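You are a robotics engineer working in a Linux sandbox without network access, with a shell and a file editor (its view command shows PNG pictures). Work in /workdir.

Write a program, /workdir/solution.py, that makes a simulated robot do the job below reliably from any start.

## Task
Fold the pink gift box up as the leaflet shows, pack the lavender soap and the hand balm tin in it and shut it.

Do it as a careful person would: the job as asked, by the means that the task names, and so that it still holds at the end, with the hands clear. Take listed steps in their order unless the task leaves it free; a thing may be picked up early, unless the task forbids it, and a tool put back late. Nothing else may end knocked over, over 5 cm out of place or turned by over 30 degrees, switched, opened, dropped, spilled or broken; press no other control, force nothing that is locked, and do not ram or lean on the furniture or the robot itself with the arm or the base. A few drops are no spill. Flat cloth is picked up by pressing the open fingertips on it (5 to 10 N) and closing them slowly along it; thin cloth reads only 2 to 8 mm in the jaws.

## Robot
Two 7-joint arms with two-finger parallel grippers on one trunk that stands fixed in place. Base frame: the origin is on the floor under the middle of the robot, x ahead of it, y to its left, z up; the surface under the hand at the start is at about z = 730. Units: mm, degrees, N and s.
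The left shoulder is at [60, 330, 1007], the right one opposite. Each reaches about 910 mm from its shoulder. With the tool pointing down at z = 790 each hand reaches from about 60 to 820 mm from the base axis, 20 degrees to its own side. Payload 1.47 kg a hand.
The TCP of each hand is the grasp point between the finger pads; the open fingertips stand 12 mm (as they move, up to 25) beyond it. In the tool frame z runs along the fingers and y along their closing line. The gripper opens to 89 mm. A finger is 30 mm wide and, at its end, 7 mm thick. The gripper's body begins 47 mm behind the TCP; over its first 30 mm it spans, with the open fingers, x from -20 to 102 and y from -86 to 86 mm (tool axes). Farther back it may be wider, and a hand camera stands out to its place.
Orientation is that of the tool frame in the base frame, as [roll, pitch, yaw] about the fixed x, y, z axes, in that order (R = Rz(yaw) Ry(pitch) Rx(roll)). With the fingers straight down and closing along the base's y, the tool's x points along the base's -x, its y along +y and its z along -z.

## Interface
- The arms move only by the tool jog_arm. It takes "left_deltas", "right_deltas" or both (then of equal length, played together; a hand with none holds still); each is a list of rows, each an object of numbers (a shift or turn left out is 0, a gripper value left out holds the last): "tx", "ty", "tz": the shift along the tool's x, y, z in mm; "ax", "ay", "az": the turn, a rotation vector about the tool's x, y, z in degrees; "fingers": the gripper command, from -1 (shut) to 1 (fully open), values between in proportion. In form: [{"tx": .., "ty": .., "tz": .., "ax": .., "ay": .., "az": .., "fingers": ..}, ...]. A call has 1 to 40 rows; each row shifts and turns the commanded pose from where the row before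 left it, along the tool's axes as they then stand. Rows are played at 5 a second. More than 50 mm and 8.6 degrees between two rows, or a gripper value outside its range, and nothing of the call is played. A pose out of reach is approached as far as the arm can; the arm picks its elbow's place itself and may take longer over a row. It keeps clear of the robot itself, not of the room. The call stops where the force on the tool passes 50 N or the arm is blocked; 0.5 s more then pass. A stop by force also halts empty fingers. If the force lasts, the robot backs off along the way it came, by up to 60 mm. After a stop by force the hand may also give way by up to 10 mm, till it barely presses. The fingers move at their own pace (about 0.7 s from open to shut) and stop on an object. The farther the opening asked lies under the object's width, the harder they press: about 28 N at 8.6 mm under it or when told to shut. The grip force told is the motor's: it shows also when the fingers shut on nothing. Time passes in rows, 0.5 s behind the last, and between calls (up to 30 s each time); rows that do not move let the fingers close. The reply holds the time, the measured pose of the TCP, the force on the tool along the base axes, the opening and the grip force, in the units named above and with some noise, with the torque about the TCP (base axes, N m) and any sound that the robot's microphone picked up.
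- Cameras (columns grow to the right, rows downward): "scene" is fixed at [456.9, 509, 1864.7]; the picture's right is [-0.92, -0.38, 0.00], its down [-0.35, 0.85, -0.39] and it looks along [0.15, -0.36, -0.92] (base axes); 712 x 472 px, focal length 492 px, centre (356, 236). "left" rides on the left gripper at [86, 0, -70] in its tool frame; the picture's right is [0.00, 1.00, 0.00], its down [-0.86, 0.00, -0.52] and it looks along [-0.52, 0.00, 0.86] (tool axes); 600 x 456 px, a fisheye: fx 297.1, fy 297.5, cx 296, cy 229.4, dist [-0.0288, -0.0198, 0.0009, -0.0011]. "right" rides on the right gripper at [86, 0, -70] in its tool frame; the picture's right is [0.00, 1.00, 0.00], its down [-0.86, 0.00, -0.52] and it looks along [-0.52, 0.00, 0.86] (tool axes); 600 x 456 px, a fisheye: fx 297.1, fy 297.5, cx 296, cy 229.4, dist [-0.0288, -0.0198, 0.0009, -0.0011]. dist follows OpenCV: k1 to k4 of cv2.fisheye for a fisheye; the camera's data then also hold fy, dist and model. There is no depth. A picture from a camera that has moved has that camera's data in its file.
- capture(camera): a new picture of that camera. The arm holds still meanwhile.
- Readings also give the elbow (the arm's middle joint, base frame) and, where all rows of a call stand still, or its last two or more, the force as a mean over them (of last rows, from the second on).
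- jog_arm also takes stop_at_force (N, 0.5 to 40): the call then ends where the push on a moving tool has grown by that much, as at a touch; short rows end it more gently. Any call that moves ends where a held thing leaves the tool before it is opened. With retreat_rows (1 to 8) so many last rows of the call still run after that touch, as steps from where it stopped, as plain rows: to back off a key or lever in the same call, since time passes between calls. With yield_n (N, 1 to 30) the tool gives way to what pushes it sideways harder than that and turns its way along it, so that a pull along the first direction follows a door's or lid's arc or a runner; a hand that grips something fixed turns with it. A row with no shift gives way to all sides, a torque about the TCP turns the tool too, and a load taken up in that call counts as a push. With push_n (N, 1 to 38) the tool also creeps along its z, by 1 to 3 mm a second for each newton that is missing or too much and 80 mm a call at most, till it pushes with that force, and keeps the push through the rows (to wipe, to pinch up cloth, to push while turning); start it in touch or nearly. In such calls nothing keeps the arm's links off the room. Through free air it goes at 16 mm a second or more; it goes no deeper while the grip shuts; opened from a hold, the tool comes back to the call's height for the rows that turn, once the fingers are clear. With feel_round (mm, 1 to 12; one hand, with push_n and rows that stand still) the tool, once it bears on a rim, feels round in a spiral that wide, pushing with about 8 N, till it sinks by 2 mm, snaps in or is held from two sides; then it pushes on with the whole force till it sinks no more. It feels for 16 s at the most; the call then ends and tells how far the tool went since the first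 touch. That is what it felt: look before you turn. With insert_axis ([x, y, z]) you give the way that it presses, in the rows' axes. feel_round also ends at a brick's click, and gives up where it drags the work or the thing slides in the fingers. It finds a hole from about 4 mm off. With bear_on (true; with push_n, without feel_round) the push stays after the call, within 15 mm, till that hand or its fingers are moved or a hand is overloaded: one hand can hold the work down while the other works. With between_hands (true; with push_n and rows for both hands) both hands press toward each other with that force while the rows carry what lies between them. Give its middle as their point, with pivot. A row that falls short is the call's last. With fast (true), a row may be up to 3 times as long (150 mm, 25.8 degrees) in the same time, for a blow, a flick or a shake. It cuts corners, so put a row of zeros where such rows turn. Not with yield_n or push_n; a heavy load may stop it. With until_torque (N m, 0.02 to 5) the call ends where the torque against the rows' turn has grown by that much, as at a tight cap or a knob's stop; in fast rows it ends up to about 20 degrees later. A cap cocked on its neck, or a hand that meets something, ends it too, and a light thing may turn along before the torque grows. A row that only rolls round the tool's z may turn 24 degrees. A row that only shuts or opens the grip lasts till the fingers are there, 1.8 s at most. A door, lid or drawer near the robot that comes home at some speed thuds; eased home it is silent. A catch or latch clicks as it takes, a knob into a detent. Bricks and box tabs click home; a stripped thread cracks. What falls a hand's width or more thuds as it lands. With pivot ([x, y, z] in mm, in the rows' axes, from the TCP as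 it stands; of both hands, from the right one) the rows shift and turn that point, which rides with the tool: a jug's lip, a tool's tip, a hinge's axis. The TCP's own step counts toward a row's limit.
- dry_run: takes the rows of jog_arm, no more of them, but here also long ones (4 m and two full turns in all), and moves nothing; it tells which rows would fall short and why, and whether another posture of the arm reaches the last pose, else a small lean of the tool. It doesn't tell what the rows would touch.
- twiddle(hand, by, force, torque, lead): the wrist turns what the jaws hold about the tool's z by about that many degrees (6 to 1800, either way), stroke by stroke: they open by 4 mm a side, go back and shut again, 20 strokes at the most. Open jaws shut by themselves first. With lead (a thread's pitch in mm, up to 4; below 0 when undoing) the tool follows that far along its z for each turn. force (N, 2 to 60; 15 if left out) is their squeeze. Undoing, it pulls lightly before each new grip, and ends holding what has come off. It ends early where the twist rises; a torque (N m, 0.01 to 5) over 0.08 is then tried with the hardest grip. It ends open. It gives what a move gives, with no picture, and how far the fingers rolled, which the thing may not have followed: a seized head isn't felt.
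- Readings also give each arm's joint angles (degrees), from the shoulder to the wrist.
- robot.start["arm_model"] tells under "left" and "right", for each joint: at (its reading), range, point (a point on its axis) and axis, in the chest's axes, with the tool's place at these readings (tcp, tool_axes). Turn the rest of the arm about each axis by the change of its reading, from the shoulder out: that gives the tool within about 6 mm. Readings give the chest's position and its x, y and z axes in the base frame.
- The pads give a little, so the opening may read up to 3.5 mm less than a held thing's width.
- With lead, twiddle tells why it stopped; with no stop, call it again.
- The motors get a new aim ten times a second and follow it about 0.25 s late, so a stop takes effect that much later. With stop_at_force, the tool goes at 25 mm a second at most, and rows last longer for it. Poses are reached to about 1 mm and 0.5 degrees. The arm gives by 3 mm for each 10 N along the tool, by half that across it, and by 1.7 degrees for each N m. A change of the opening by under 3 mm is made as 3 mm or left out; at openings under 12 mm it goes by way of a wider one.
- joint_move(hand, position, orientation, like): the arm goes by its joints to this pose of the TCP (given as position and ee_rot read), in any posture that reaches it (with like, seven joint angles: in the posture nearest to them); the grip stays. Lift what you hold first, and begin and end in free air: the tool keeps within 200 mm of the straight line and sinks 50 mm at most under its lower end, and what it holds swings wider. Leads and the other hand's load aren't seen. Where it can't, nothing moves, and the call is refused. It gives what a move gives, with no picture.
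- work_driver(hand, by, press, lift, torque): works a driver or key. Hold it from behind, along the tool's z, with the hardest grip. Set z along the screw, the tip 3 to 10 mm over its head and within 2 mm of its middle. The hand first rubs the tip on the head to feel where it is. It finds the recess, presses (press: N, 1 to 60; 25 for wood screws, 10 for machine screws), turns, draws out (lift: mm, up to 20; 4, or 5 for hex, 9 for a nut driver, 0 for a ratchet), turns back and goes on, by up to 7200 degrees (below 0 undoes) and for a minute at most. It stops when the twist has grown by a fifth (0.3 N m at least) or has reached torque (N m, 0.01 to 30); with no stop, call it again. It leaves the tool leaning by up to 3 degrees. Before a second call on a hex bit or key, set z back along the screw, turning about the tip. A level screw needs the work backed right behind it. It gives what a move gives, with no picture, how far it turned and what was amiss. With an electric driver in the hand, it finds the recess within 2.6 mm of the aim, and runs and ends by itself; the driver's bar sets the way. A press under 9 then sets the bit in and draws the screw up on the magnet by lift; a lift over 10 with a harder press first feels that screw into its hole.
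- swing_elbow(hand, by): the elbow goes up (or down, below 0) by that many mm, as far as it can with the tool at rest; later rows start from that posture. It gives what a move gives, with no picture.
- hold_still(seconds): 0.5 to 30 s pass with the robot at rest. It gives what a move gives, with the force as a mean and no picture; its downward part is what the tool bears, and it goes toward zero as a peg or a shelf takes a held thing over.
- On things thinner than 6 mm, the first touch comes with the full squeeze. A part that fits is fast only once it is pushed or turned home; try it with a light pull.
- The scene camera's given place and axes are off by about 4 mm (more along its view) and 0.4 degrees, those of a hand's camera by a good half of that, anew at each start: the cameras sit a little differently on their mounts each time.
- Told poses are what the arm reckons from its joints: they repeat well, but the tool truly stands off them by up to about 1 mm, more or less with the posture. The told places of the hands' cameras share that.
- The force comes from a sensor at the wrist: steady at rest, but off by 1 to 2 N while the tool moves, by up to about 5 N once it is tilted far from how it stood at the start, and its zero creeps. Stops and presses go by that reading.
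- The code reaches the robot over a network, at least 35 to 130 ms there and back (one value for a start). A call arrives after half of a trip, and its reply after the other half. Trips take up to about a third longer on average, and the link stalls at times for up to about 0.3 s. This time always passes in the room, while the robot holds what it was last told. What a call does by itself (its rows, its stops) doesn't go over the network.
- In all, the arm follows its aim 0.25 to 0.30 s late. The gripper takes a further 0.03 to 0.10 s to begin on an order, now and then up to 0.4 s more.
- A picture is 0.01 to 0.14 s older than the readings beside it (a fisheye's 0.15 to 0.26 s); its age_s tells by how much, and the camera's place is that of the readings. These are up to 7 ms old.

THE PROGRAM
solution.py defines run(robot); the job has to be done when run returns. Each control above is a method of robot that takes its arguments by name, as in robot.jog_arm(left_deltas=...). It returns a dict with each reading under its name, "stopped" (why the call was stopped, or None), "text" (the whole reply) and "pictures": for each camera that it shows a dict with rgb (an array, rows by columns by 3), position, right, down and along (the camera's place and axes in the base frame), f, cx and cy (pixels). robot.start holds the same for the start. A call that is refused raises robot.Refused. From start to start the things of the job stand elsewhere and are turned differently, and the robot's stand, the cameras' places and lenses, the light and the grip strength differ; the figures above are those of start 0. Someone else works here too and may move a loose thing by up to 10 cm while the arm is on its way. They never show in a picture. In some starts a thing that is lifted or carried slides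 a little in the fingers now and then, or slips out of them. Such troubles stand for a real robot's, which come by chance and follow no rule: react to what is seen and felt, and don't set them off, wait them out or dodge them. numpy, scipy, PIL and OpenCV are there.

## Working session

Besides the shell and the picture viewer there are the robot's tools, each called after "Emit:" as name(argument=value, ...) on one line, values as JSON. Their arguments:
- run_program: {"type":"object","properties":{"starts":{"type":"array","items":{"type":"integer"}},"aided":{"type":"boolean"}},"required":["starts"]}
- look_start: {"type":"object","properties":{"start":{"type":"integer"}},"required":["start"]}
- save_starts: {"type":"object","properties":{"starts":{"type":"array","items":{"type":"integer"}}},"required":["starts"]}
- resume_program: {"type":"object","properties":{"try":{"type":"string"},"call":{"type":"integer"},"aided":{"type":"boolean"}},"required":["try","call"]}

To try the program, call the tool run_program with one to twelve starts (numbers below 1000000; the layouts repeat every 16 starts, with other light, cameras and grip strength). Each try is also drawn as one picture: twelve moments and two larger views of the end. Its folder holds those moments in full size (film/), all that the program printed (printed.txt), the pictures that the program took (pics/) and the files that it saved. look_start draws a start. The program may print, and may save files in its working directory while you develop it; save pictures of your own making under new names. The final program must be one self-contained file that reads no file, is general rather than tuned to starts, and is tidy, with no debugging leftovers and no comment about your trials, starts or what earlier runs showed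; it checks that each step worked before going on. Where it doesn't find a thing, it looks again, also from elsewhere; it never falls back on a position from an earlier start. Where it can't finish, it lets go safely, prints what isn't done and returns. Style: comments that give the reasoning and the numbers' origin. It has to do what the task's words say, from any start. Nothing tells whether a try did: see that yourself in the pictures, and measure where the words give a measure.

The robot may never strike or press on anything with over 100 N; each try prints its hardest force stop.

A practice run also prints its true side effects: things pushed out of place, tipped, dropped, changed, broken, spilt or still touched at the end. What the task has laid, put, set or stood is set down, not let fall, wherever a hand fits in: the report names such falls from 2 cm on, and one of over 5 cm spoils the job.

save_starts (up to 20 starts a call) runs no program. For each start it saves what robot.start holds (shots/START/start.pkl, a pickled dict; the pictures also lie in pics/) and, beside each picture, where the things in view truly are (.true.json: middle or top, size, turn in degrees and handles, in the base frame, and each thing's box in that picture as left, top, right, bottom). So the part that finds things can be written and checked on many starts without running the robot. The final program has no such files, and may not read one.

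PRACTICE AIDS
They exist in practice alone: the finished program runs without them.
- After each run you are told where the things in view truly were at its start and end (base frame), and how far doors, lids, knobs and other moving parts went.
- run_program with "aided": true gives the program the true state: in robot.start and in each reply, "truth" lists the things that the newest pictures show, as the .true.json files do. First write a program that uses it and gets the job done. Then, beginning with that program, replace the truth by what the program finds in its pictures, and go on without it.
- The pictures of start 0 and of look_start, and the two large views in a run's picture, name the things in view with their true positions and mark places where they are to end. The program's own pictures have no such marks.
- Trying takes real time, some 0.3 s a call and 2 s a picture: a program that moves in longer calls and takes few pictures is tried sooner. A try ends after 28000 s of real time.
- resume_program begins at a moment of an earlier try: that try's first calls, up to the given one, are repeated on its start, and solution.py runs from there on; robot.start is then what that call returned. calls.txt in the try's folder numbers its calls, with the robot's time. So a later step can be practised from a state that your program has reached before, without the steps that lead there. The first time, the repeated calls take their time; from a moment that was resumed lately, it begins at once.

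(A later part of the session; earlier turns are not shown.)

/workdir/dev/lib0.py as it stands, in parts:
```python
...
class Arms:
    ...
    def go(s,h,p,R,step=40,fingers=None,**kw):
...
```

Emit:
run_program(starts=[5], aided=true)

```text
start 5: the program ran to its end; ended at 15 s after 17 calls; force stops 0; side effects: none; picture: runs/002_start5/film.png
truly, at the start (base frame, mm): pink gift box middle [568.0, 11.0, 731.0], turned -86.0 degrees; lavender soap middle [601.0, 408.0, 739.0], turned 7.0 degrees; pink gift box inside top [572.0, 11.0, 732.0], turned -86.0 degrees; hand balm tin middle [562.0, -248.0, 739.0], turned -109.0 degrees; pink gift box right front ear middle [496.0, -100.0, 731.0], turned to -0.0 degrees (shut 90.0, open 0.0); pink gift box right inner wall middle [581.0, -172.0, 731.0], turned to -0.0 degrees (shut 90.0, open 0.0); pink gift box right wall top middle [579.0, -139.0, 731.0], turned to -0.0 degrees (shut 90.0, open 0.0); pink gift box right outer wall middle [577.0, -106.0, 731.0], turned to -0.0 degrees (shut 90.0, open 0.0); pink gift box front wall middle [487.0, 5.0, 731.0], turned to 0.0 degrees (shut 90.0, open 0.0); pink gift box right back ear middle [656.0, -89.0, 731.0], turned to 0.0 degrees (shut 90.0, open 0.0); pink gift box left front ear middle [481.0, 111.0, 731.0], turned to -0.0 degrees (shut 90.0, open 0.0); pink gift box back wall middle [650.0, 16.0, 731.0], turned to -0.0 degrees (shut 90.0, open 0.0); pink gift box right lid wing middle [739.0, -78.0, 731.0], turned to 0.0 degrees (shut 90.0, open 0.0); pink gift box left outer wall middle [560.0, 128.0, 731.0], turned to -0.0 degrees (shut 90.0, open 0.0)
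truly, at the end (base frame, mm): pink gift box middle [568.0, 11.0, 731.0], turned -86.0 degrees; lavender soap middle [601.0, 408.0, 739.0], turned 7.0 degrees; pink gift box inside top [572.0, 11.0, 732.0], turned -86.0 degrees; hand balm tin middle [562.0, -248.0, 739.0], turned -109.0 degrees; pink gift box right front ear middle [496.0, -100.0, 731.0], turned to -0.0 degrees (shut 90.0, open 0.0); pink gift box right outer wall middle [577.0, -106.0, 731.0], turned to -0.0 degrees (shut 90.0, open 0.0); pink gift box right wall top middle [579.0, -139.0, 731.0], turned to -0.0 degrees (shut 90.0, open 0.0); pink gift box right inner wall middle [581.0, -172.0, 731.0], turned to -0.0 degrees (shut 90.0, open 0.0); pink gift box front wall middle [487.0, 5.0, 731.0], turned to 0.0 degrees (shut 90.0, open 0.0); pink gift box right back ear middle [656.0, -89.0, 731.0], turned to 0.0 degrees (shut 90.0, open 0.0); pink gift box back wall middle [650.0, 16.0, 731.0], turned to -0.0 degrees (shut 90.0, open 0.0); pink gift box right lid wing middle [739.0, -78.0, 731.0], turned to 0.0 degrees (shut 90.0, open 0.0); pink gift box left front ear middle [481.0, 111.0, 731.0], turned to -0.0 degrees (shut 90.0, open 0.0); pink gift box left outer wall middle [560.0, 128.0, 731.0], turned to -0.0 degrees (shut 90.0, open 0.0); pink gift box lid middle [731.0, 22.0, 731.0], turned to -0.0 degrees (shut 90.0, open 0.0); pink gift box left back ear middle [641.0, 122.0, 731.0], turned to 0.0 degrees (shut 90.0, open 0.0)
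truly, parts that move: pink gift box right front ear turns from 90 (shut) to 0 (open) degrees: -0 at the start, -0 to -0 on the way, -0 at the end; pink gift box right inner wall turns from 90 (shut) to 0 (open) degrees: -0 at the start, -0 to -0 on the way, -0 at the end; pink gift box right wall top turns from 90 (shut) to 0 (open) degrees: -0 at the start, -0 to -0 on the way, -0 at the end; pink gift box right outer wall turns from 90 (shut) to 0 (open) degrees: -0 at the start, -0 to -0 on the way, -0 at the end; pink gift box front wall turns from 90 (shut) to 0 (open) degrees: 0 at the start, 0 to 0 on the way, 0 at the end; pink gift box right back ear turns from 90 (shut) to 0 (open) degrees: 0 at the start, 0 to 0 on the way, 0 at the end; pink gift box left front ear turns from 90 (shut) to 0 (open) degrees: -0 at the start, -0 to -0 on the way, -0 at the end; pink gift box back wall turns from 90 (shut) to 0 (open) degrees: -0 at the start, -0 to -0 on the way, -0 at the end
75.0, 731.0], 'now': -0.0, 'shut_open': [90.0, 0.0]}
{'name': 'pink gift box front wall', 'centre': [487.0, 5.0, 731.0], 'moves': 'turns', 'axis': [-0.07, 1.0, 0.0], 'pivot': [518.0, 7.0, 731.0], 'now': 0.0, 'shut_open': [90.0, 0.0]}
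{'name': 'pink gift box right back ear', 'centre': [656.0, -89.0, 731.0], 'handles': [[653.0, -106.0, 731.0]], 'moves': 'turns', 'axis': [-1.0, -0.07, 0.0], 'pivot': [657.0, -67.0, 731.0], 'now': 0.0, 'shut_open': [90.0, 0.0]}
{'name': 'pink gift box left front ear', 'centre': [481.0, 111.0, 731.0], 'handles': [[484.0, 128.0, 731.0]], 'moves': 'turns', 'axis': [1.0, 0.07, 0.0], 'pivot': [480.0, 88.0, 731.0], 'now': -0.0, 'shut_open': [90.0, 0.0]}
{'name': 'pink gift box back wall', 'centre': [650.0, 16.0, 731.0], 'moves': 'turns', 'axis': [0.07, -1.0, 0.0], 'pivot': [619.0, 14.0, 731.0], 'now': -0.0, 'shut_open': [90.0, 0.0]}
{'name': 'pink gift box right lid wing', 'centre': [739.0, -78.0, 731.0], 'handles': [[750.0, -100.0, 731.0]], 'moves': 'turns', 'axis': [-1.0, -0.07, 0.0], 'pivot': [735.0, -55.0, 731.0], 'now': 0.0, 'shut_open': [90.0, 0.0]}
{'name': 'pink gift box left outer wall', 'centre': [560.0, 128.0, 731.0], 'moves': 'turns', 'axis': [1.0, 0.07, 0.0], 'pivot': [563.0, 96.0, 731.0], 'now': -0.0, 'shut_open': [90.0, 0.0]}
time: 2.4
left_position: [334.2, 622.1, 1024.9]
left_ee_rot: [180.0, 0.0, 180.0]
left_wrist_force: [-0.1, 0.3, 0.1]
left_wrist_torque: [-0.04, -0.01, 0.0]
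left_opening: 88.9
left_grip_force: 0.1
left_joint angles: [-55.3, -15.2, 7.6, 123.0, 2.1, 72.0, 131.3]
left_elbow: [50.9, 303.9, 1303.0]
right_position: [720.0, -30.0, 981.1]
right_ee_rot: [-179.6, 19.7, -179.8]
right_wrist_force: [0.7, 0.2, 0.6]
right_wrist_torque: [-0.01, 0.09, 0.01]
right_opening: 88.9
right_grip_force: 0.2
right_joint angles: [54.3, 48.7, -49.3, 63.4, 30.6, 62.5, -167.6]
right_elbow: [234.0, -156.0, 1175.1]
right joints allow a turn about the tool's z of: [350.0, -10.0]
chest position: [-0.2, 0.1, 1007.0]
chest axes: [[1.0, 0.0, 0.0001], [0.0, 1.0, 0.0], [-0.0001, 0.0, 1.0]]
dict_keys(['stopped', 'text', 'time', 'left_position', 'left_ee_rot', 'left_wrist_force', 'left_wrist_torque', 'left_opening', 'left_grip_force', 'left_joint angles', 'left_elbow', 'right_position', 'right_ee_rot', 'right_wrist_force', 'right_wrist_torque', 'right_opening', 'right_grip_force', 'right_joint angles', 'right_elbow', "right joints allow a turn about the tool's z of", 'chest position', 'chest axes', 'truth', 'pictures'])
dict_keys([])
taken
```

```bash
cd /workdir; ls runs/002_start5 runs/002_start5/*/; cat runs/002_start5/calls.txt | cut -c1-200; tail -30 runs/002_start5/printed.txt | cut -c1-200; python3 -c "
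from PIL import Image
import glob
fs=sorted(f for f in glob.glob('runs/002_start5/pics/*right.png'))[-8:]
W=Image.new('RGB',(1200,456*4))
for i,f in enumerate(fs): W.paste(Image.open(f),((i%2)*600,(i//2)*456))
W.save('dev/a.png')"
```

```text
runs/002_start5:
calls.txt
film
film.png
pics
printed.txt
solution.py

runs/002_start5/film/:
00_0s.png
01_0s.png
02_6s.png
03_6s.png
04_6s.png
05_13s.png
06_13s.png
07_14s.png
08_14s.png
09_14s.png
10_15s.png
11_15s.png

runs/002_start5/pics/:
000_left.json
000_left.png
000_right.json
000_right.png
000_scene.json
000_scene.png
002_right.json
002_right.png
004_right.json
004_right.png
006_right.json
006_right.png
009_right.json
009_right.png
011_right.json
011_right.png
013_right.json
013_right.png
016_right.json
016_right.png
018_right.json
018_right.png
019_scene.json
019_scene.png
1 2.4 s jog_arm
2 2.5 s capture
3 3.5 s jog_arm
4 3.5 s capture
5 4.7 s jog_arm
6 4.8 s capture
7 6.2 s jog_arm
8 6.3 s capture
9 9.2 s jog_arm
10 9.3 s capture
11 10.6 s jog_arm
12 10.7 s capture
13 12.9 s jog_arm
14 13.0 s capture
15 14.4 s jog_arm
16 14.4 s capture
17 14.5 s capture
{'name': 'pink gift box right outer wall', 'centre': [577.0, -106.0, 731.0], 'moves': 'turns', 'axis': [-1.0, -0.07, 0.0], 'pivot': [574.0, -75.0, 731.0], 'now': -0.0, 'shut_open': [90.0, 0.0]}
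{'name': 'pink gift box front wall', 'centre': [487.0, 5.0, 731.0], 'moves': 'turns', 'axis': [-0.07, 1.0, 0.0], 'pivot': [518.0, 7.0, 731.0], 'now': 0.0, 'shut_open': [90.0, 0.0]}
{'name': 'pink gift box right back ear', 'centre': [656.0, -89.0, 731.0], 'handles': [[653.0, -106.0, 731.0]], 'moves': 'turns', 'axis': [-1.0, -0.07, 0.0], 'pivot': [657.0, -67.0, 731.0], 'now': 0.0,
{'name': 'pink gift box left front ear', 'centre': [481.0, 111.0, 731.0], 'handles': [[484.0, 128.0, 731.0]], 'moves': 'turns', 'axis': [1.0, 0.07, 0.0], 'pivot': [480.0, 88.0, 731.0], 'now': -0.0, 's
{'name': 'pink gift box back wall', 'centre': [650.0, 16.0, 731.0], 'moves': 'turns', 'axis': [0.07, -1.0, 0.0], 'pivot': [619.0, 14.0, 731.0], 'now': -0.0, 'shut_open': [90.0, 0.0]}
{'name': 'pink gift box right lid wing', 'centre': [739.0, -78.0, 731.0], 'handles': [[750.0, -100.0, 731.0]], 'moves': 'turns', 'axis': [-1.0, -0.07, 0.0], 'pivot': [735.0, -55.0, 731.0], 'now': 0.0,
{'name': 'pink gift box left outer wall', 'centre': [560.0, 128.0, 731.0], 'moves': 'turns', 'axis': [1.0, 0.07, 0.0], 'pivot': [563.0, 96.0, 731.0], 'now': -0.0, 'shut_open': [90.0, 0.0]}
time: 2.4
left_position: [334.2, 622.1, 1024.9]
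left_ee_rot: [180.0, 0.0, 180.0]
left_wrist_force: [-0.1, 0.3, 0.1]
left_wrist_torque: [-0.04, -0.01, 0.0]
left_opening: 88.9
left_grip_force: 0.1
left_joint angles: [-55.3, -15.2, 7.6, 123.0, 2.1, 72.0, 131.3]
left_elbow: [50.9, 303.9, 1303.0]
right_position: [720.0, -30.0, 981.1]
right_ee_rot: [-179.6, 19.7, -179.8]
right_wrist_force: [0.7, 0.2, 0.6]
right_wrist_torque: [-0.01, 0.09, 0.01]
right_opening: 88.9
right_grip_force: 0.2
right_joint angles: [54.3, 48.7, -49.3, 63.4, 30.6, 62.5, -167.6]
right_elbow: [234.0, -156.0, 1175.1]
right joints allow a turn about the tool's z of: [350.0, -10.0]
chest position: [-0.2, 0.1, 1007.0]
chest axes: [[1.0, 0.0, 0.0001], [0.0, 1.0, 0.0], [-0.0001, 0.0, 1.0]]
dict_keys(['stopped', 'text', 'time', 'left_position', 'left_ee_rot', 'left_wrist_force', 'left_wrist_torque', 'left_opening', 'left_grip_force', 'left_joint angles', 'left_elbow', 'right_position', '
dict_keys([])
taken
```

View /workdir/dev/a.png

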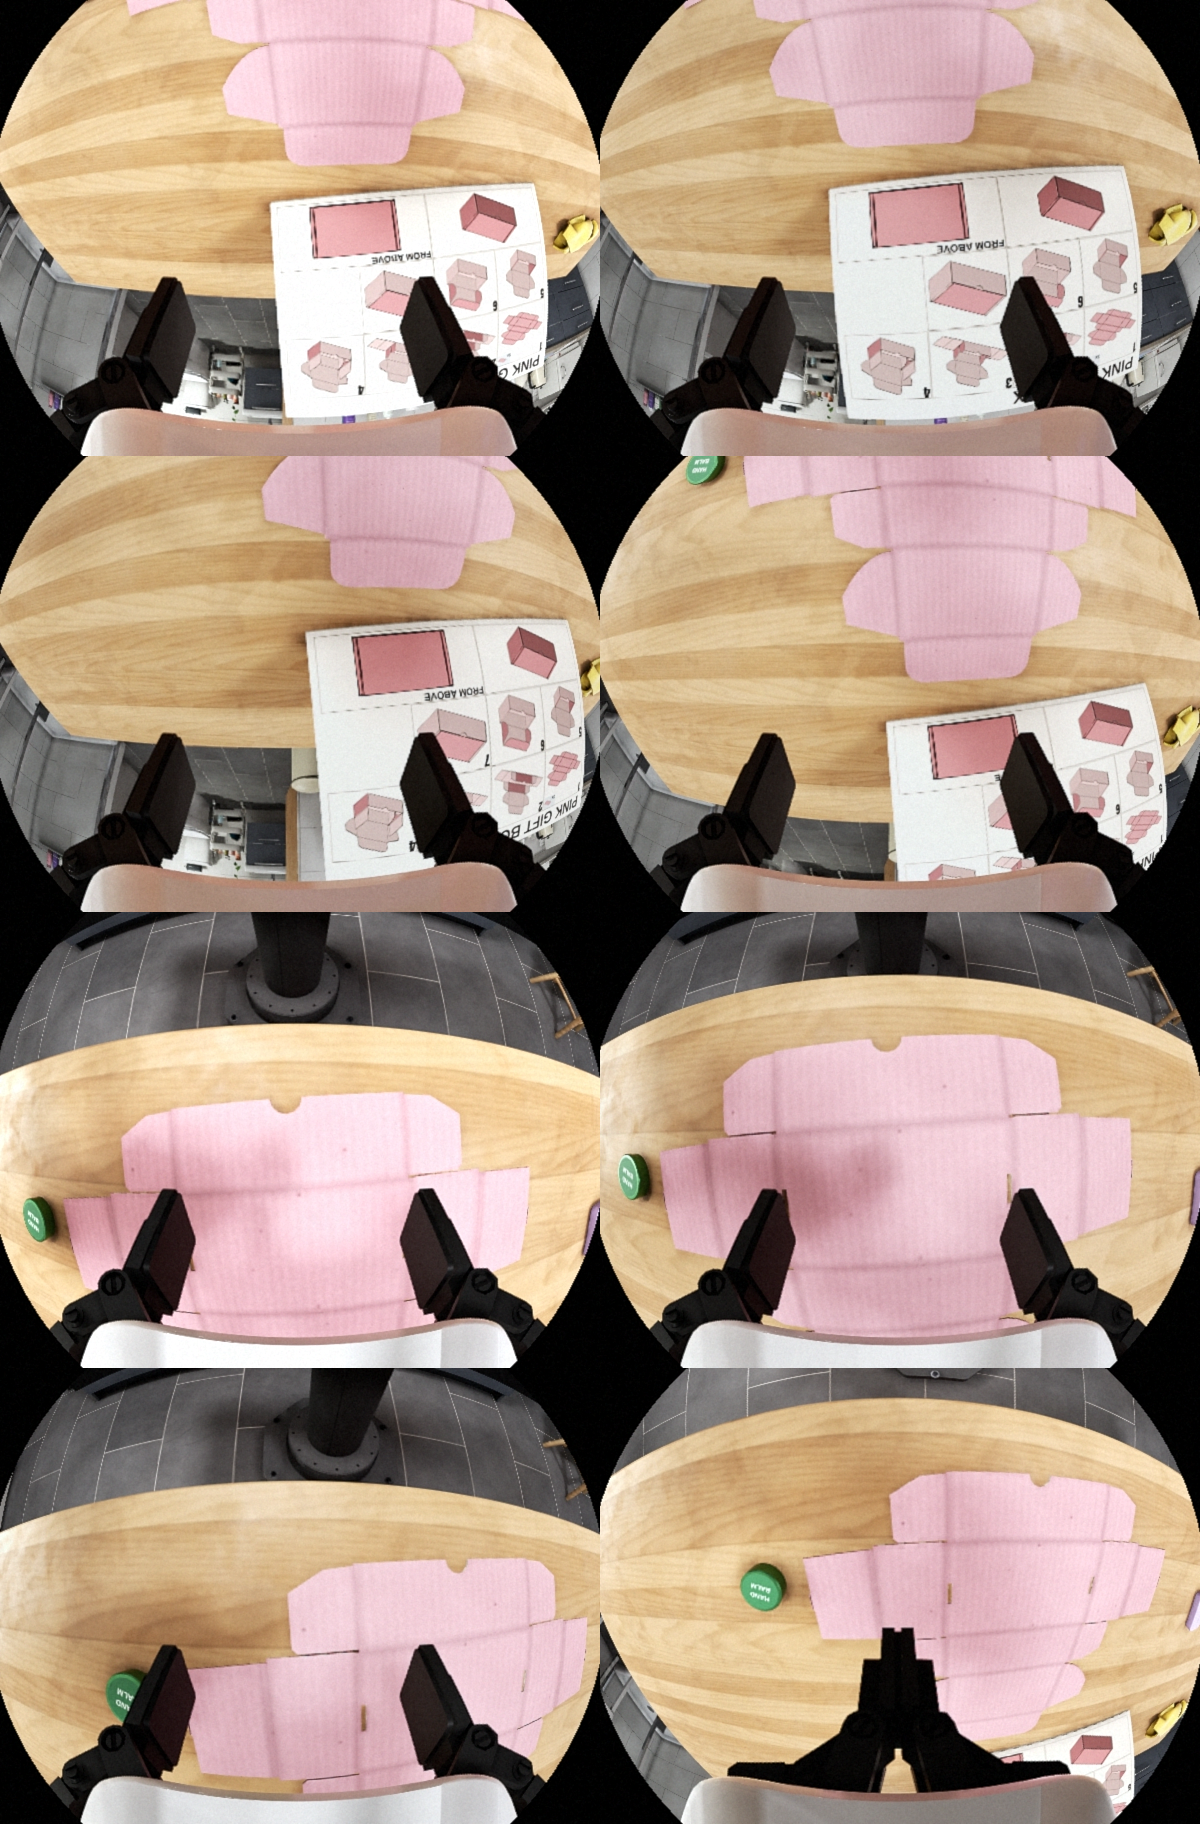

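```bash
cd /workdir; cat > dev/cam.py <<'E'
import numpy as np, cv2, json
from PIL import Image
def load(f):
    c=json.load(open(f.replace('.png','.json'))); c={k:(np.array(v) if isinstance(v,list) else v) for k,v in c.items()}
    c['rgb']=np.array(Image.open(f).convert('RGB')); return c
def project(c,P):
    P=np.asarray(P,float); d=P-c['position']
    x,y,z=d@c['right'],d@c['down'],d@c['along']
    if c.get('model')=='fisheye':
        r=np.hypot(x,y); th=np.arctan2(r,z); k=c['dist']
        td=th*(1+k[0]*th**2+k[1]*th**4+k[2]*th**6+k[3]*th**8); s=td/np.maximum(r,1e-9)
        return np.stack([c['f']*x*s+c['cx'],c['fy']*y*s+c['cy']],-1)
    return np.stack([c['f']*x/z+c['cx'],c['f']*y/z+c['cy']],-1)
def ray(c,uv):
    uv=np.asarray(uv,float)
    x=(uv[...,0]-c['cx'])/c['f']; y=(uv[...,1]-c['cy'])/c.get('fy',c['f'])
    if c.get('model')=='fisheye':
        td=np.hypot(x,y); th=td.copy(); k=c['dist']
        for i in range(10): th=td/(1+k[0]*th**2+k[1]*th**4+k[2]*th**6+k[3]*th**8)
        s=np.sin(th)/np.maximum(td,1e-9); x,y,z=x*s,y*s,np.cos(th)
    else: z=np.ones_like(x)
    d=x[...,None]*c['right']+y[...,None]*c['down']+z[...,None]*c['along']
    return d/np.linalg.norm(d,axis=-1,keepdims=True)
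def hit(c,uv,z):
    d=ray(c,uv); return c['position']+d*((z-c['position'][2])/d[...,2])[...,None]
def rect(c,o,ex,ey,w,h,s=1):
    u,v=np.meshgrid(np.arange(int(w*s))/s,np.arange(int(h*s))/s)
    P=np.array(o)+u[...,None]*np.array(ex)+v[...,None]*np.array(ey)
    m=project(c,P).astype(np.float32)
    return cv2.remap(c['rgb'],m[...,0],m[...,1],cv2.INTER_CUBIC)
def tri(cs,uvs):
    A=np.zeros((3,3));b=np.zeros(3)
    for c,uv in zip(cs,uvs):
        d=ray(c,np.array(uv,float)); M=np.eye(3)-np.outer(d,d); A+=M;b+=M@c['position']
    return np.linalg.solve(A,b)
E
python3 -c "
import sys; sys.path.insert(0,'dev')
from cam import *
s=load('shots/5/pics/000_scene.png'); r=load('runs/002_start5/pics/004_right.png')
print(hit(s,[1299-712,1262-944],730),hit(s,[1171-712,1158-944],730))
print(tri([s,r],[[1299-712,1262-944],[830-600,189]]),tri([s,r],[[1171-712,1158-944],[1124-600,166]]))
print(tri([s,r],[[1417-712,1078-944],[848-600,420]]))
"

```

```text
[891.31639146 -86.65535296 730.        ] [815.72016607 296.71936858 730.        ]
[905.81500238 -71.65367803 722.85701428] [859.5344416  394.34138655 688.59776548]
[1036.52335066  -46.01131672  995.7851105 ]
```

```bash
cd /workdir; cat dev/lib0.py > solution.py; cat >> solution.py <<'E'
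def run(robot):
    a=Arms(robot)
    D=np.diag([-1.,1,-1])
    def ry(d): return Rot.from_euler('y',d,degrees=True).as_matrix()
    def rz(d): return Rot.from_euler('z',d,degrees=True).as_matrix()
    o=np.array([816,297,730.]); ex=np.array([891,-87,730.])-o; ey=np.array([1030,-58,990.])-np.array([891,-87,730.])
    n=np.cross(ex,ey); n/=np.linalg.norm(n)
    if n[2]<0: n=-n
    R=rz(11)@ry(-40)@D
    a.go('left',[600,300,1050],D)
    for u,v in [(.14,.7),(.38,.7),(.62,.7),(.86,.7),(.62,.45),(.38,.45),(.14,.45)]:
        c=o+u*ex+v*ey+n*165
        p=c-R@np.array([86,0,-70.])
        r=a.go('left',p,R); print(p,r['left_position'],r['stopped']); robot.capture(camera='left')
E
```

```text
(no output)
```

Emit:
run_program(starts=[5])

```text
start 5: the program ran to its end; ended at 12 s after 15 calls; force stops 0; side effects: none; picture: runs/003_start5/film.png
truly, at the start (base frame, mm): pink gift box middle [568.0, 11.0, 731.0], turned -86.0 degrees; lavender soap middle [601.0, 408.0, 739.0], turned 7.0 degrees; pink gift box inside top [572.0, 11.0, 732.0], turned -86.0 degrees; hand balm tin middle [562.0, -248.0, 739.0], turned -109.0 degrees; pink gift box right front ear middle [496.0, -100.0, 731.0], turned to -0.0 degrees (shut 90.0, open 0.0); pink gift box right inner wall middle [581.0, -172.0, 731.0], turned to -0.0 degrees (shut 90.0, open 0.0); pink gift box right wall top middle [579.0, -139.0, 731.0], turned to -0.0 degrees (shut 90.0, open 0.0); pink gift box right outer wall middle [577.0, -106.0, 731.0], turned to -0.0 degrees (shut 90.0, open 0.0); pink gift box front wall middle [487.0, 5.0, 731.0], turned to 0.0 degrees (shut 90.0, open 0.0); pink gift box right back ear middle [656.0, -89.0, 731.0], turned to 0.0 degrees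 (shut 90.0, open 0.0); pink gift box left front ear middle [481.0, 111.0, 731.0], turned to -0.0 degrees (shut 90.0, open 0.0); pink gift box back wall middle [650.0, 16.0, 731.0], turned to -0.0 degrees (shut 90.0, open 0.0); pink gift box right lid wing middle [739.0, -78.0, 731.0], turned to 0.0 degrees (shut 90.0, open 0.0); pink gift box left outer wall middle [560.0, 128.0, 731.0], turned to -0.0 degrees (shut 90.0, open 0.0)
truly, at the end (base frame, mm): pink gift box middle [568.0, 11.0, 731.0], turned -86.0 degrees; lavender soap middle [601.0, 408.0, 739.0], turned 7.0 degrees; pink gift box inside top [572.0, 11.0, 732.0], turned -86.0 degrees; hand balm tin middle [562.0, -248.0, 739.0], turned -109.0 degrees; gift box leaflet middle [966.0, 153.0, 863.0], turned -81.0 degrees; pink gift box left lid wing middle [725.0, 122.0, 731.0], turned to 0.0 degrees (shut 90.0, open 0.0); pink gift box tuck flap middle [808.0, 27.0, 731.0], turned to -0.0 degrees (shut 90.0, open 0.0); pink gift box right front ear middle [496.0, -100.0, 731.0], turned to -0.0 degrees (shut 90.0, open 0.0); pink gift box left back ear middle [641.0, 122.0, 731.0], turned to 0.0 degrees (shut 90.0, open 0.0); pink gift box lid middle [731.0, 22.0, 731.0], turned to -0.0 degrees (shut 90.0, open 0.0); pink gift box right inner wall middle [581.0, -172.0, 731.0], turned to -0.0 degrees (shut 90.0, open 0.0); pink gift box right wall top middle [579.0, -139.0, 731.0], turned to -0.0 degrees (shut 90.0, open 0.0); pink gift box right outer wall middle [577.0, -106.0, 731.0], turned to -0.0 degrees (shut 90.0, open 0.0); pink gift box front wall middle [487.0, 5.0, 731.0], turned to 0.0 degrees (shut 90.0, open 0.0); pink gift box left inner wall middle [556.0, 193.0, 731.0], turned to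 -0.0 degrees (shut 90.0, open 0.0); pink gift box left wall top middle [558.0, 161.0, 731.0], turned to -0.0 degrees (shut 90.0, open 0.0)
truly, parts that move: pink gift box right front ear turns from 90 (shut) to 0 (open) degrees: -0 at the start, -0 to -0 on the way, -0 at the end; pink gift box right inner wall turns from 90 (shut) to 0 (open) degrees: -0 at the start, -0 to -0 on the way, -0 at the end; pink gift box right wall top turns from 90 (shut) to 0 (open) degrees: -0 at the start, -0 to -0 on the way, -0 at the end; pink gift box right outer wall turns from 90 (shut) to 0 (open) degrees: -0 at the start, -0 to -0 on the way, -0 at the end; pink gift box front wall turns from 90 (shut) to 0 (open) degrees: 0 at the start, 0 to 0 on the way, 0 at the end; pink gift box right back ear turns from 90 (shut) to 0 (open) degrees: 0 at the start, 0 to 0 on the way, 0 at the end; pink gift box left front ear turns from 90 (shut) to 0 (open) degrees: -0 at the start, -0 to -0 on the way, -0 at the end; pink gift box back wall turns from 90 (shut) to 0 (open) degrees: -0 at the start, -0 to -0 on the way, -0 at the end
[890.50884146 256.93636293 992.73724883] [873.3, 258.8, 996.7] None
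[908.50884146 164.77636293 992.73724883] [873.3, 258.9, 996.4] None
[926.50884146  72.61636293 992.73724883] [873.4, 255.9, 996.1] None
[944.50884146 -19.54363707 992.73724883] [873.2, 255.1, 996.4] None
[891.75884146  65.36636293 927.73724883] [872.9, 244.0, 992.8] None
[873.75884146 157.52636293 927.73724883] [872.4, 241.4, 989.9] None
[855.75884146 249.68636293 927.73724883] [855.6, 250.4, 929.1] None
```

```bash
cd /workdir; python3 -c "
import sys,glob; sys.path.insert(0,'dev')
from cam import *
fs=sorted(glob.glob('runs/003_start5/pics/*left.png'))[1:]
print(fs)
W=Image.new('RGB',(1800,1368//2+100))
for i,f in enumerate([fs[0],fs[-1]]): W.paste(Image.open(f).rotate(180).resize((900,684),Image.LANCZOS),(i*900,0))
W.save('dev/a.png')"
```

```text
['runs/003_start5/pics/004_left.png', 'runs/003_start5/pics/006_left.png', 'runs/003_start5/pics/008_left.png', 'runs/003_start5/pics/010_left.png', 'runs/003_start5/pics/012_left.png', 'runs/003_start5/pics/014_left.png', 'runs/003_start5/pics/017_left.png']
```

View /workdir/dev/a.png

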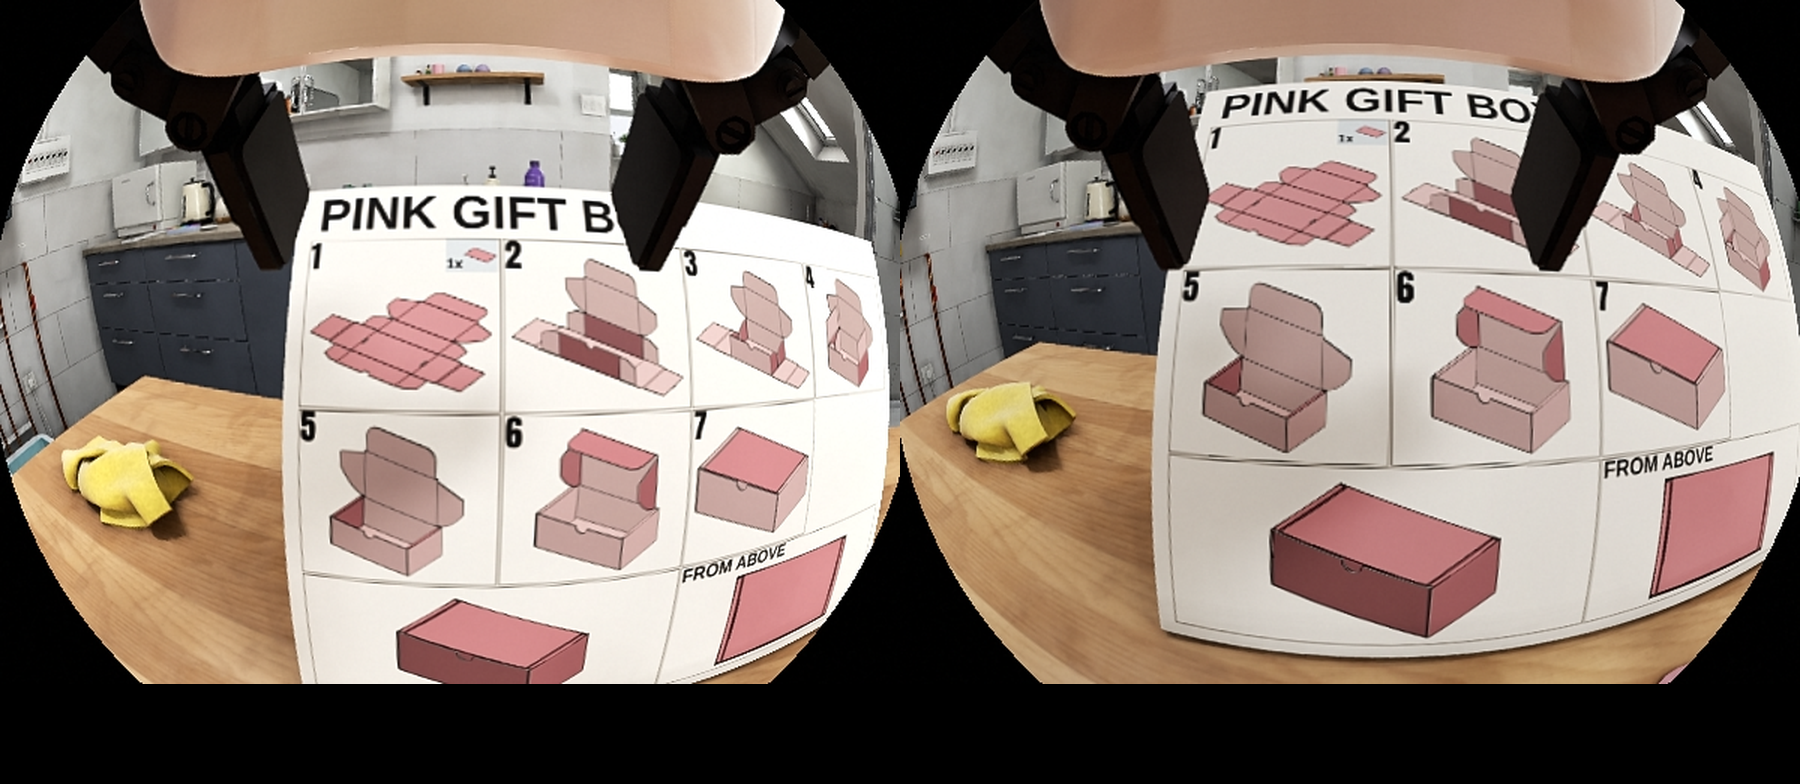

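```bash
cd /workdir; python3 -c "
import sys,glob,json; sys.path.insert(0,'dev')
from cam import *
acc={}
for i in range(16):
  T={}
  for c in ['scene','left','right']:
    for x in json.load(open(f'shots/{i}/pics/000_{c}.true.json'))['things']: T[x['name']]=x
  b=T['pink gift box']; o=np.array(b['centre'][:2])
  # refine yaw from parts
  y=np.radians(b['yaw']+90)
  num=[]
  for n,x in T.items():
    if 'pivot' in x and ('ear' not in n and 'wing' not in n):
      for k in('centre','pivot'):
        d=np.array(x[k][:2])-o; a=np.arctan2(d[1],d[0])-y; a=(a+np.pi/4)%(np.pi/2)-np.pi/4; num.append((a,d@d))
  num=np.array(num); y+=np.average(num[:,0],weights=num[:,1])
  if i==5: y5=y;o5=o
  R=np.array([[np.cos(y),np.sin(y)],[-np.sin(y),np.cos(y)]])
  for n,x in T.items():
    for k in('centre','pivot','handles','top'):
      if k in x and 'box' in n: 
        p=x[k][0] if k=='handles' else x[k]
        acc.setdefault((n,k),[]).append(R@(np.array(p[:2])-o))
for k,v in sorted(acc.items()): print(k,np.round(np.mean(v,0),1),len(v))
eu=np.array([np.cos(y5),np.sin(y5),0]); ev=np.array([-np.sin(y5),np.cos(y5),0])
c=load('runs/002_start5/pics/013_right.png'); c2=load('runs/002_start5/pics/002_right.png')
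O=np.array([*o5,731.6])
s=3
A=rect(c,O+eu*60+ev*230,-ev,-eu,460,190,s); B=rect(c2,O+eu*290+ev*230,-ev,-eu,460,230,s)
I=np.vstack([B,A]).copy()
for v in range(-220,221,20):
  cv2.line(I,((230-v)*s,0),((230-v)*s,I.shape[0]),(0,0,255) if v%100==0 else (120,120,120),1); cv2.putText(I,str(v),((230-v)*s,12),0,.4,(0,0,0))
for u in range(-120,281,20):
  cv2.line(I,(0,(290-u)*s),(I.shape[1],(290-u)*s),(0,0,255) if u%100==0 else (120,120,120),1); cv2.putText(I,str(u),(0,(290-u)*s),0,.4,(0,0,0))
Image.fromarray(I).save('dev/a.png')
"
```

```text
('pink gift box', 'centre') [0. 0.] 16
('pink gift box back wall', 'centre') [82.1  0. ] 14
('pink gift box back wall', 'pivot') [51. -0.] 14
('pink gift box front wall', 'centre') [-81.4  -0.1] 15
('pink gift box front wall', 'pivot') [-50.8  -0.1] 15
('pink gift box inside', 'top') [ 4.3 -0.1] 16
('pink gift box left back ear', 'centre') [ 80.3 105.6] 11
('pink gift box left back ear', 'handles') [ 76.6 122.3] 11
('pink gift box left back ear', 'pivot') [82.6 83.4] 11
('pink gift box left front ear', 'centre') [-80.1 105.6] 14
('pink gift box left front ear', 'handles') [-76.4 122.3] 14
('pink gift box left front ear', 'pivot') [-82.3  83.4] 14
('pink gift box left inner wall', 'centre') [  0.2 182.8] 12
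('pink gift box left inner wall', 'handles') [  0.  205.8] 12
('pink gift box left inner wall', 'pivot') [1.000e-01 1.527e+02] 12
('pink gift box left lid wing', 'centre') [163.6 100.6] 10
('pink gift box left lid wing', 'handles') [173.3 123.6] 10
('pink gift box left lid wing', 'pivot') [162.2  77.6] 10
('pink gift box left outer wall', 'centre') [1.00e-01 1.17e+02] 14
('pink gift box left outer wall', 'pivot') [ 0.2 85.7] 14
('pink gift box left wall top', 'centre') [  0.  150.4] 12
('pink gift box left wall top', 'pivot') [  0.4 147.8] 12
('pink gift box lid', 'centre') [163.1  -0. ] 7
('pink gift box lid', 'pivot') [1.131e+02 1.000e-01] 7
('pink gift box right back ear', 'centre') [  80.5 -105.9] 10
('pink gift box right back ear', 'handles') [  76.5 -122.5] 10
('pink gift box right back ear', 'pivot') [ 82.8 -83.5] 10
('pink gift box right front ear', 'centre') [ -80.1 -105.9] 14
('pink gift box right front ear', 'handles') [ -76.2 -122.6] 14
('pink gift box right front ear', 'pivot') [-82.3 -83.5] 14
('pink gift box right inner wall', 'centre') [   0.  -182.9] 11
('pink gift box right inner wall', 'handles') [ 2.000e-01 -2.061e+02] 11
('pink gift box right inner wall', 'pivot') [  -0.  -152.6] 11
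('pink gift box right lid wing', 'centre') [ 163.6 -100.7] 7
('pink gift box right lid wing', 'handles') [ 173.3 -123.6] 7
('pink gift box right lid wing', 'pivot') [162.  -77.4] 7
('pink gift box right outer wall', 'centre') [   0.4 -117.1] 14
('pink gift box right outer wall', 'pivot') [  0.2 -86. ] 14
('pink gift box right wall top', 'centre') [ 1.000e-01 -1.504e+02] 11
('pink gift box right wall top', 'pivot') [   0.2 -148. ] 11
('pink gift box tuck flap', 'centre') [240.6  -0. ] 4
('pink gift box tuck flap', 'handles') [2.609e+02 2.000e-01] 4
('pink gift box tuck flap', 'pivot') [2.127e+02 2.000e-01] 4
```

View /workdir/dev/a.png

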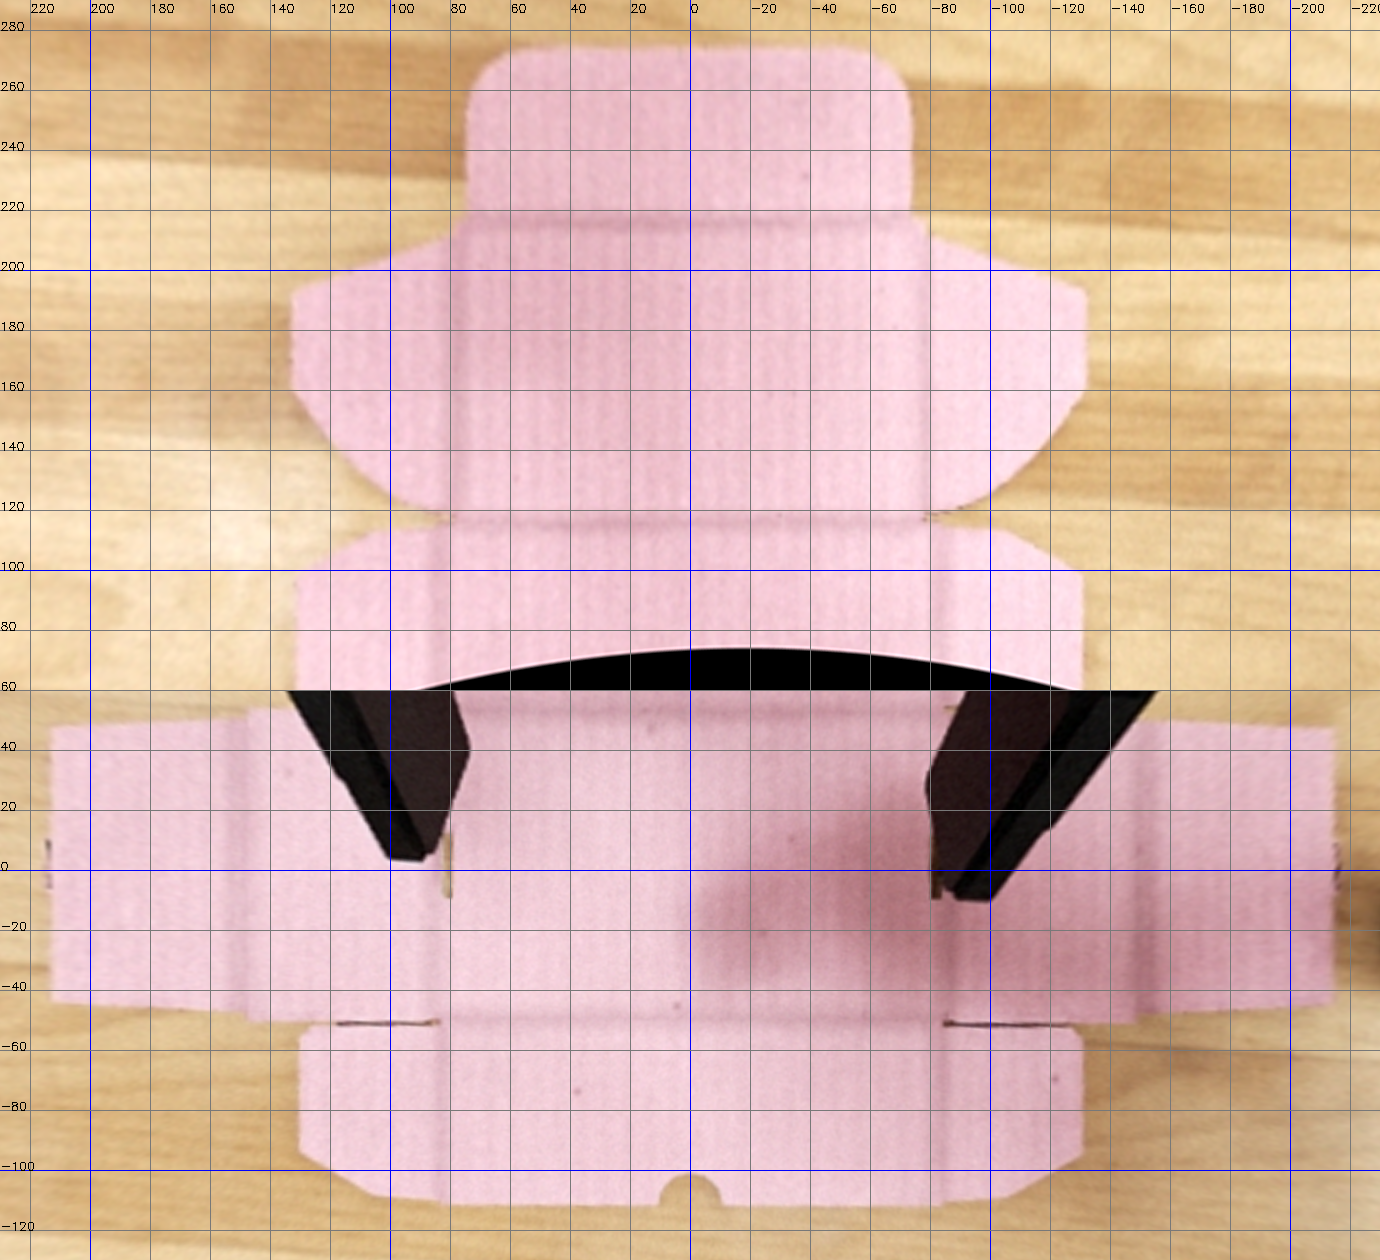

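```bash
cd /workdir; cat > dev/lib1.py <<'E'
import numpy as np, pickle
from scipy.spatial.transform import Rotation as Rot
np.set_printoptions(precision=1,suppress=True,linewidth=200)
def Rof(e): return Rot.from_euler('xyz',e,degrees=True).as_matrix()
def rx(d): return Rot.from_euler('x',d,degrees=True).as_matrix()
def ry(d): return Rot.from_euler('y',d,degrees=True).as_matrix()
def rz(d): return Rot.from_euler('z',d,degrees=True).as_matrix()
D=np.diag([-1.,1,-1])
def V(*a): return np.array(a,float)
HANDS=('left','right')
class Arms:
    def __init__(s,robot):
        s.r=robot; s.last=robot.start; s.p={}; s.R={}
        for h in HANDS: s.sync(h)
    def mp(s,h): return np.array(s.last[h+'_position'],float)
    def mR(s,h): return Rof(s.last[h+'_ee_rot'])
    def F(s,h): return np.array(s.last[h+'_wrist_force'],float)
    def sync(s,h): s.p[h]=s.mp(h); s.R[h]=s.mR(h)
    def rows(s,h,way,step=40,ang=8):
        p0,R0=s.p[h],s.R[h]; out=[]
        for p,R in way:
            rv=Rot.from_matrix(R0.T@R).as_rotvec()
            n=int(max(1,np.ceil(np.linalg.norm(p-p0)/step),np.ceil(np.degrees(np.linalg.norm(rv))/ang)))
            Rc=R0
            for i in range(n):
                t=Rc.T@((p-p0)/n); a=np.degrees(rv/n)
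                out.append(dict(tx=t[0],ty=t[1],tz=t[2],ax=a[0],ay=a[1],az=a[2]))
                Rc=Rc@Rot.from_rotvec(rv/n).as_matrix()
            p0,R0=p,R
        return out
    def path(s,h,way,step=40,ang=8,fingers=None,**kw):
        way=[(np.array(p,float),R) for p,R in way]
        rows=s.rows(h,way,step,ang)
        if fingers is not None: rows[0]['fingers']=fingers
        for i in range(0,len(rows),40):
            s.last=s.r.jog_arm(**{h+'_deltas':rows[i:i+40]},**kw)
            if s.last['stopped']: break
        if s.last['stopped'] or kw: s.sync(h)
        else: s.p[h],s.R[h]=way[-1]
        return s.last
    def go(s,h,p,R=None,**kw): return s.path(h,[(p,s.R[h] if R is None else R)],**kw)
    def by(s,h,d,**kw): return s.go(h,s.p[h]+np.array(d,float),**kw)
    def grip(s,h,f):
        s.last=s.r.jog_arm(**{h+'_deltas':[dict(fingers=f)]}); return s.last
    def still(s,t=.5): s.last=s.r.hold_still(seconds=t); return s.last
    def say(s,h,tag=''):
        print(f"{tag} t={s.last['time']} {h[0]} p={s.mp(h)} d={s.mp(h)-s.p[h]} F={s.F(h)} o={s.last[h+'_opening']} q={np.round(s.last[h+'_joint angles']).astype(int).tolist()} {s.last['stopped'] or ''}", [l for l in s.last['text'].split('\n') if 'sound' in l.lower() or 'hear' in l.lower()] or '')
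    def ang(s,tag='',cams=()):
        T={}
        for t in s.last.get('truth',[]): T[t['name']]=t
        for c in cams:
            for t in s.r.capture(camera=c).get('truth',[]): T[t['name']]=t
        sh=lambda n:''.join(w[0] for w in n.split()[3:]) if len(n.split())>4 else n.split()[-1]
        b=T.get('pink gift box',{})
        print(tag,b.get('centre'),b.get('yaw'),b.get('tilt'),' '.join(f"{sh(n)}={t['now']:.0f}" for n,t in sorted(T.items()) if 'now' in t))
        return T
E
cat dev/lib1.py > solution.py; cat >> solution.py <<'E'
def run(robot):
    a=Arms(robot); h='right'
    def touch(R,tag,z0):
        a.go(h,V(480,-330,z0+40),R); a.go(h,V(480,-330,z0),R); a.still(); a.say(h,tag+' above')
        a.by(h,V(0,0,-30),step=1,stop_at_force=2); a.say(h,tag+' touch'); a.still(); a.say(h,tag+' still')
        print('   torque',a.last[h+'_wrist_torque'])
        a.by(h,V(0,0,-1)); a.still(); a.say(h,tag+' +1')
        a.by(h,V(0,0,-1)); a.still(); a.say(h,tag+' +2')
        a.by(h,V(0,0,40)); a.still(); a.say(h,tag+' up')
    touch(D,'open',755)
    print(a.last['text'])
    a.grip(h,-1); 
    touch(D,'shut',765)
    touch(rx(30)@D,'rx30',765)
    touch(rx(-30)@D,'rx-30',765)
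    touch(rx(50)@D,'rx50',760)
    touch(rx(65)@D,'rx65',760)
    touch(ry(30)@D,'ry30',768)
    touch(ry(-30)@D,'ry-30',768)
    a.grip(h,0); 
    touch(D,'half',765)
    a.grip(h,-1); 
    a.go(h,V(500,-60,900),D)
    a.go('left',V(420,300,1000),D)
    R=rx(-60)@rz(90)@D
    R=np.array([[0,0,1],[-1,0,0],[0,-1,0.]]).T
    R=rx(30)@R
    a.go('left',V(500,130,900),R); a.say('left'); robot.capture(camera='left')
    a.grip(h,1); robot.capture(camera='left')
    a.go(h,V(500,-60,900),rz(-90)@D); a.say(h); robot.capture(camera='left')
    a.grip(h,-1); robot.capture(camera='left'); robot.capture(camera='scene')
E
```

```text
(no output)
```

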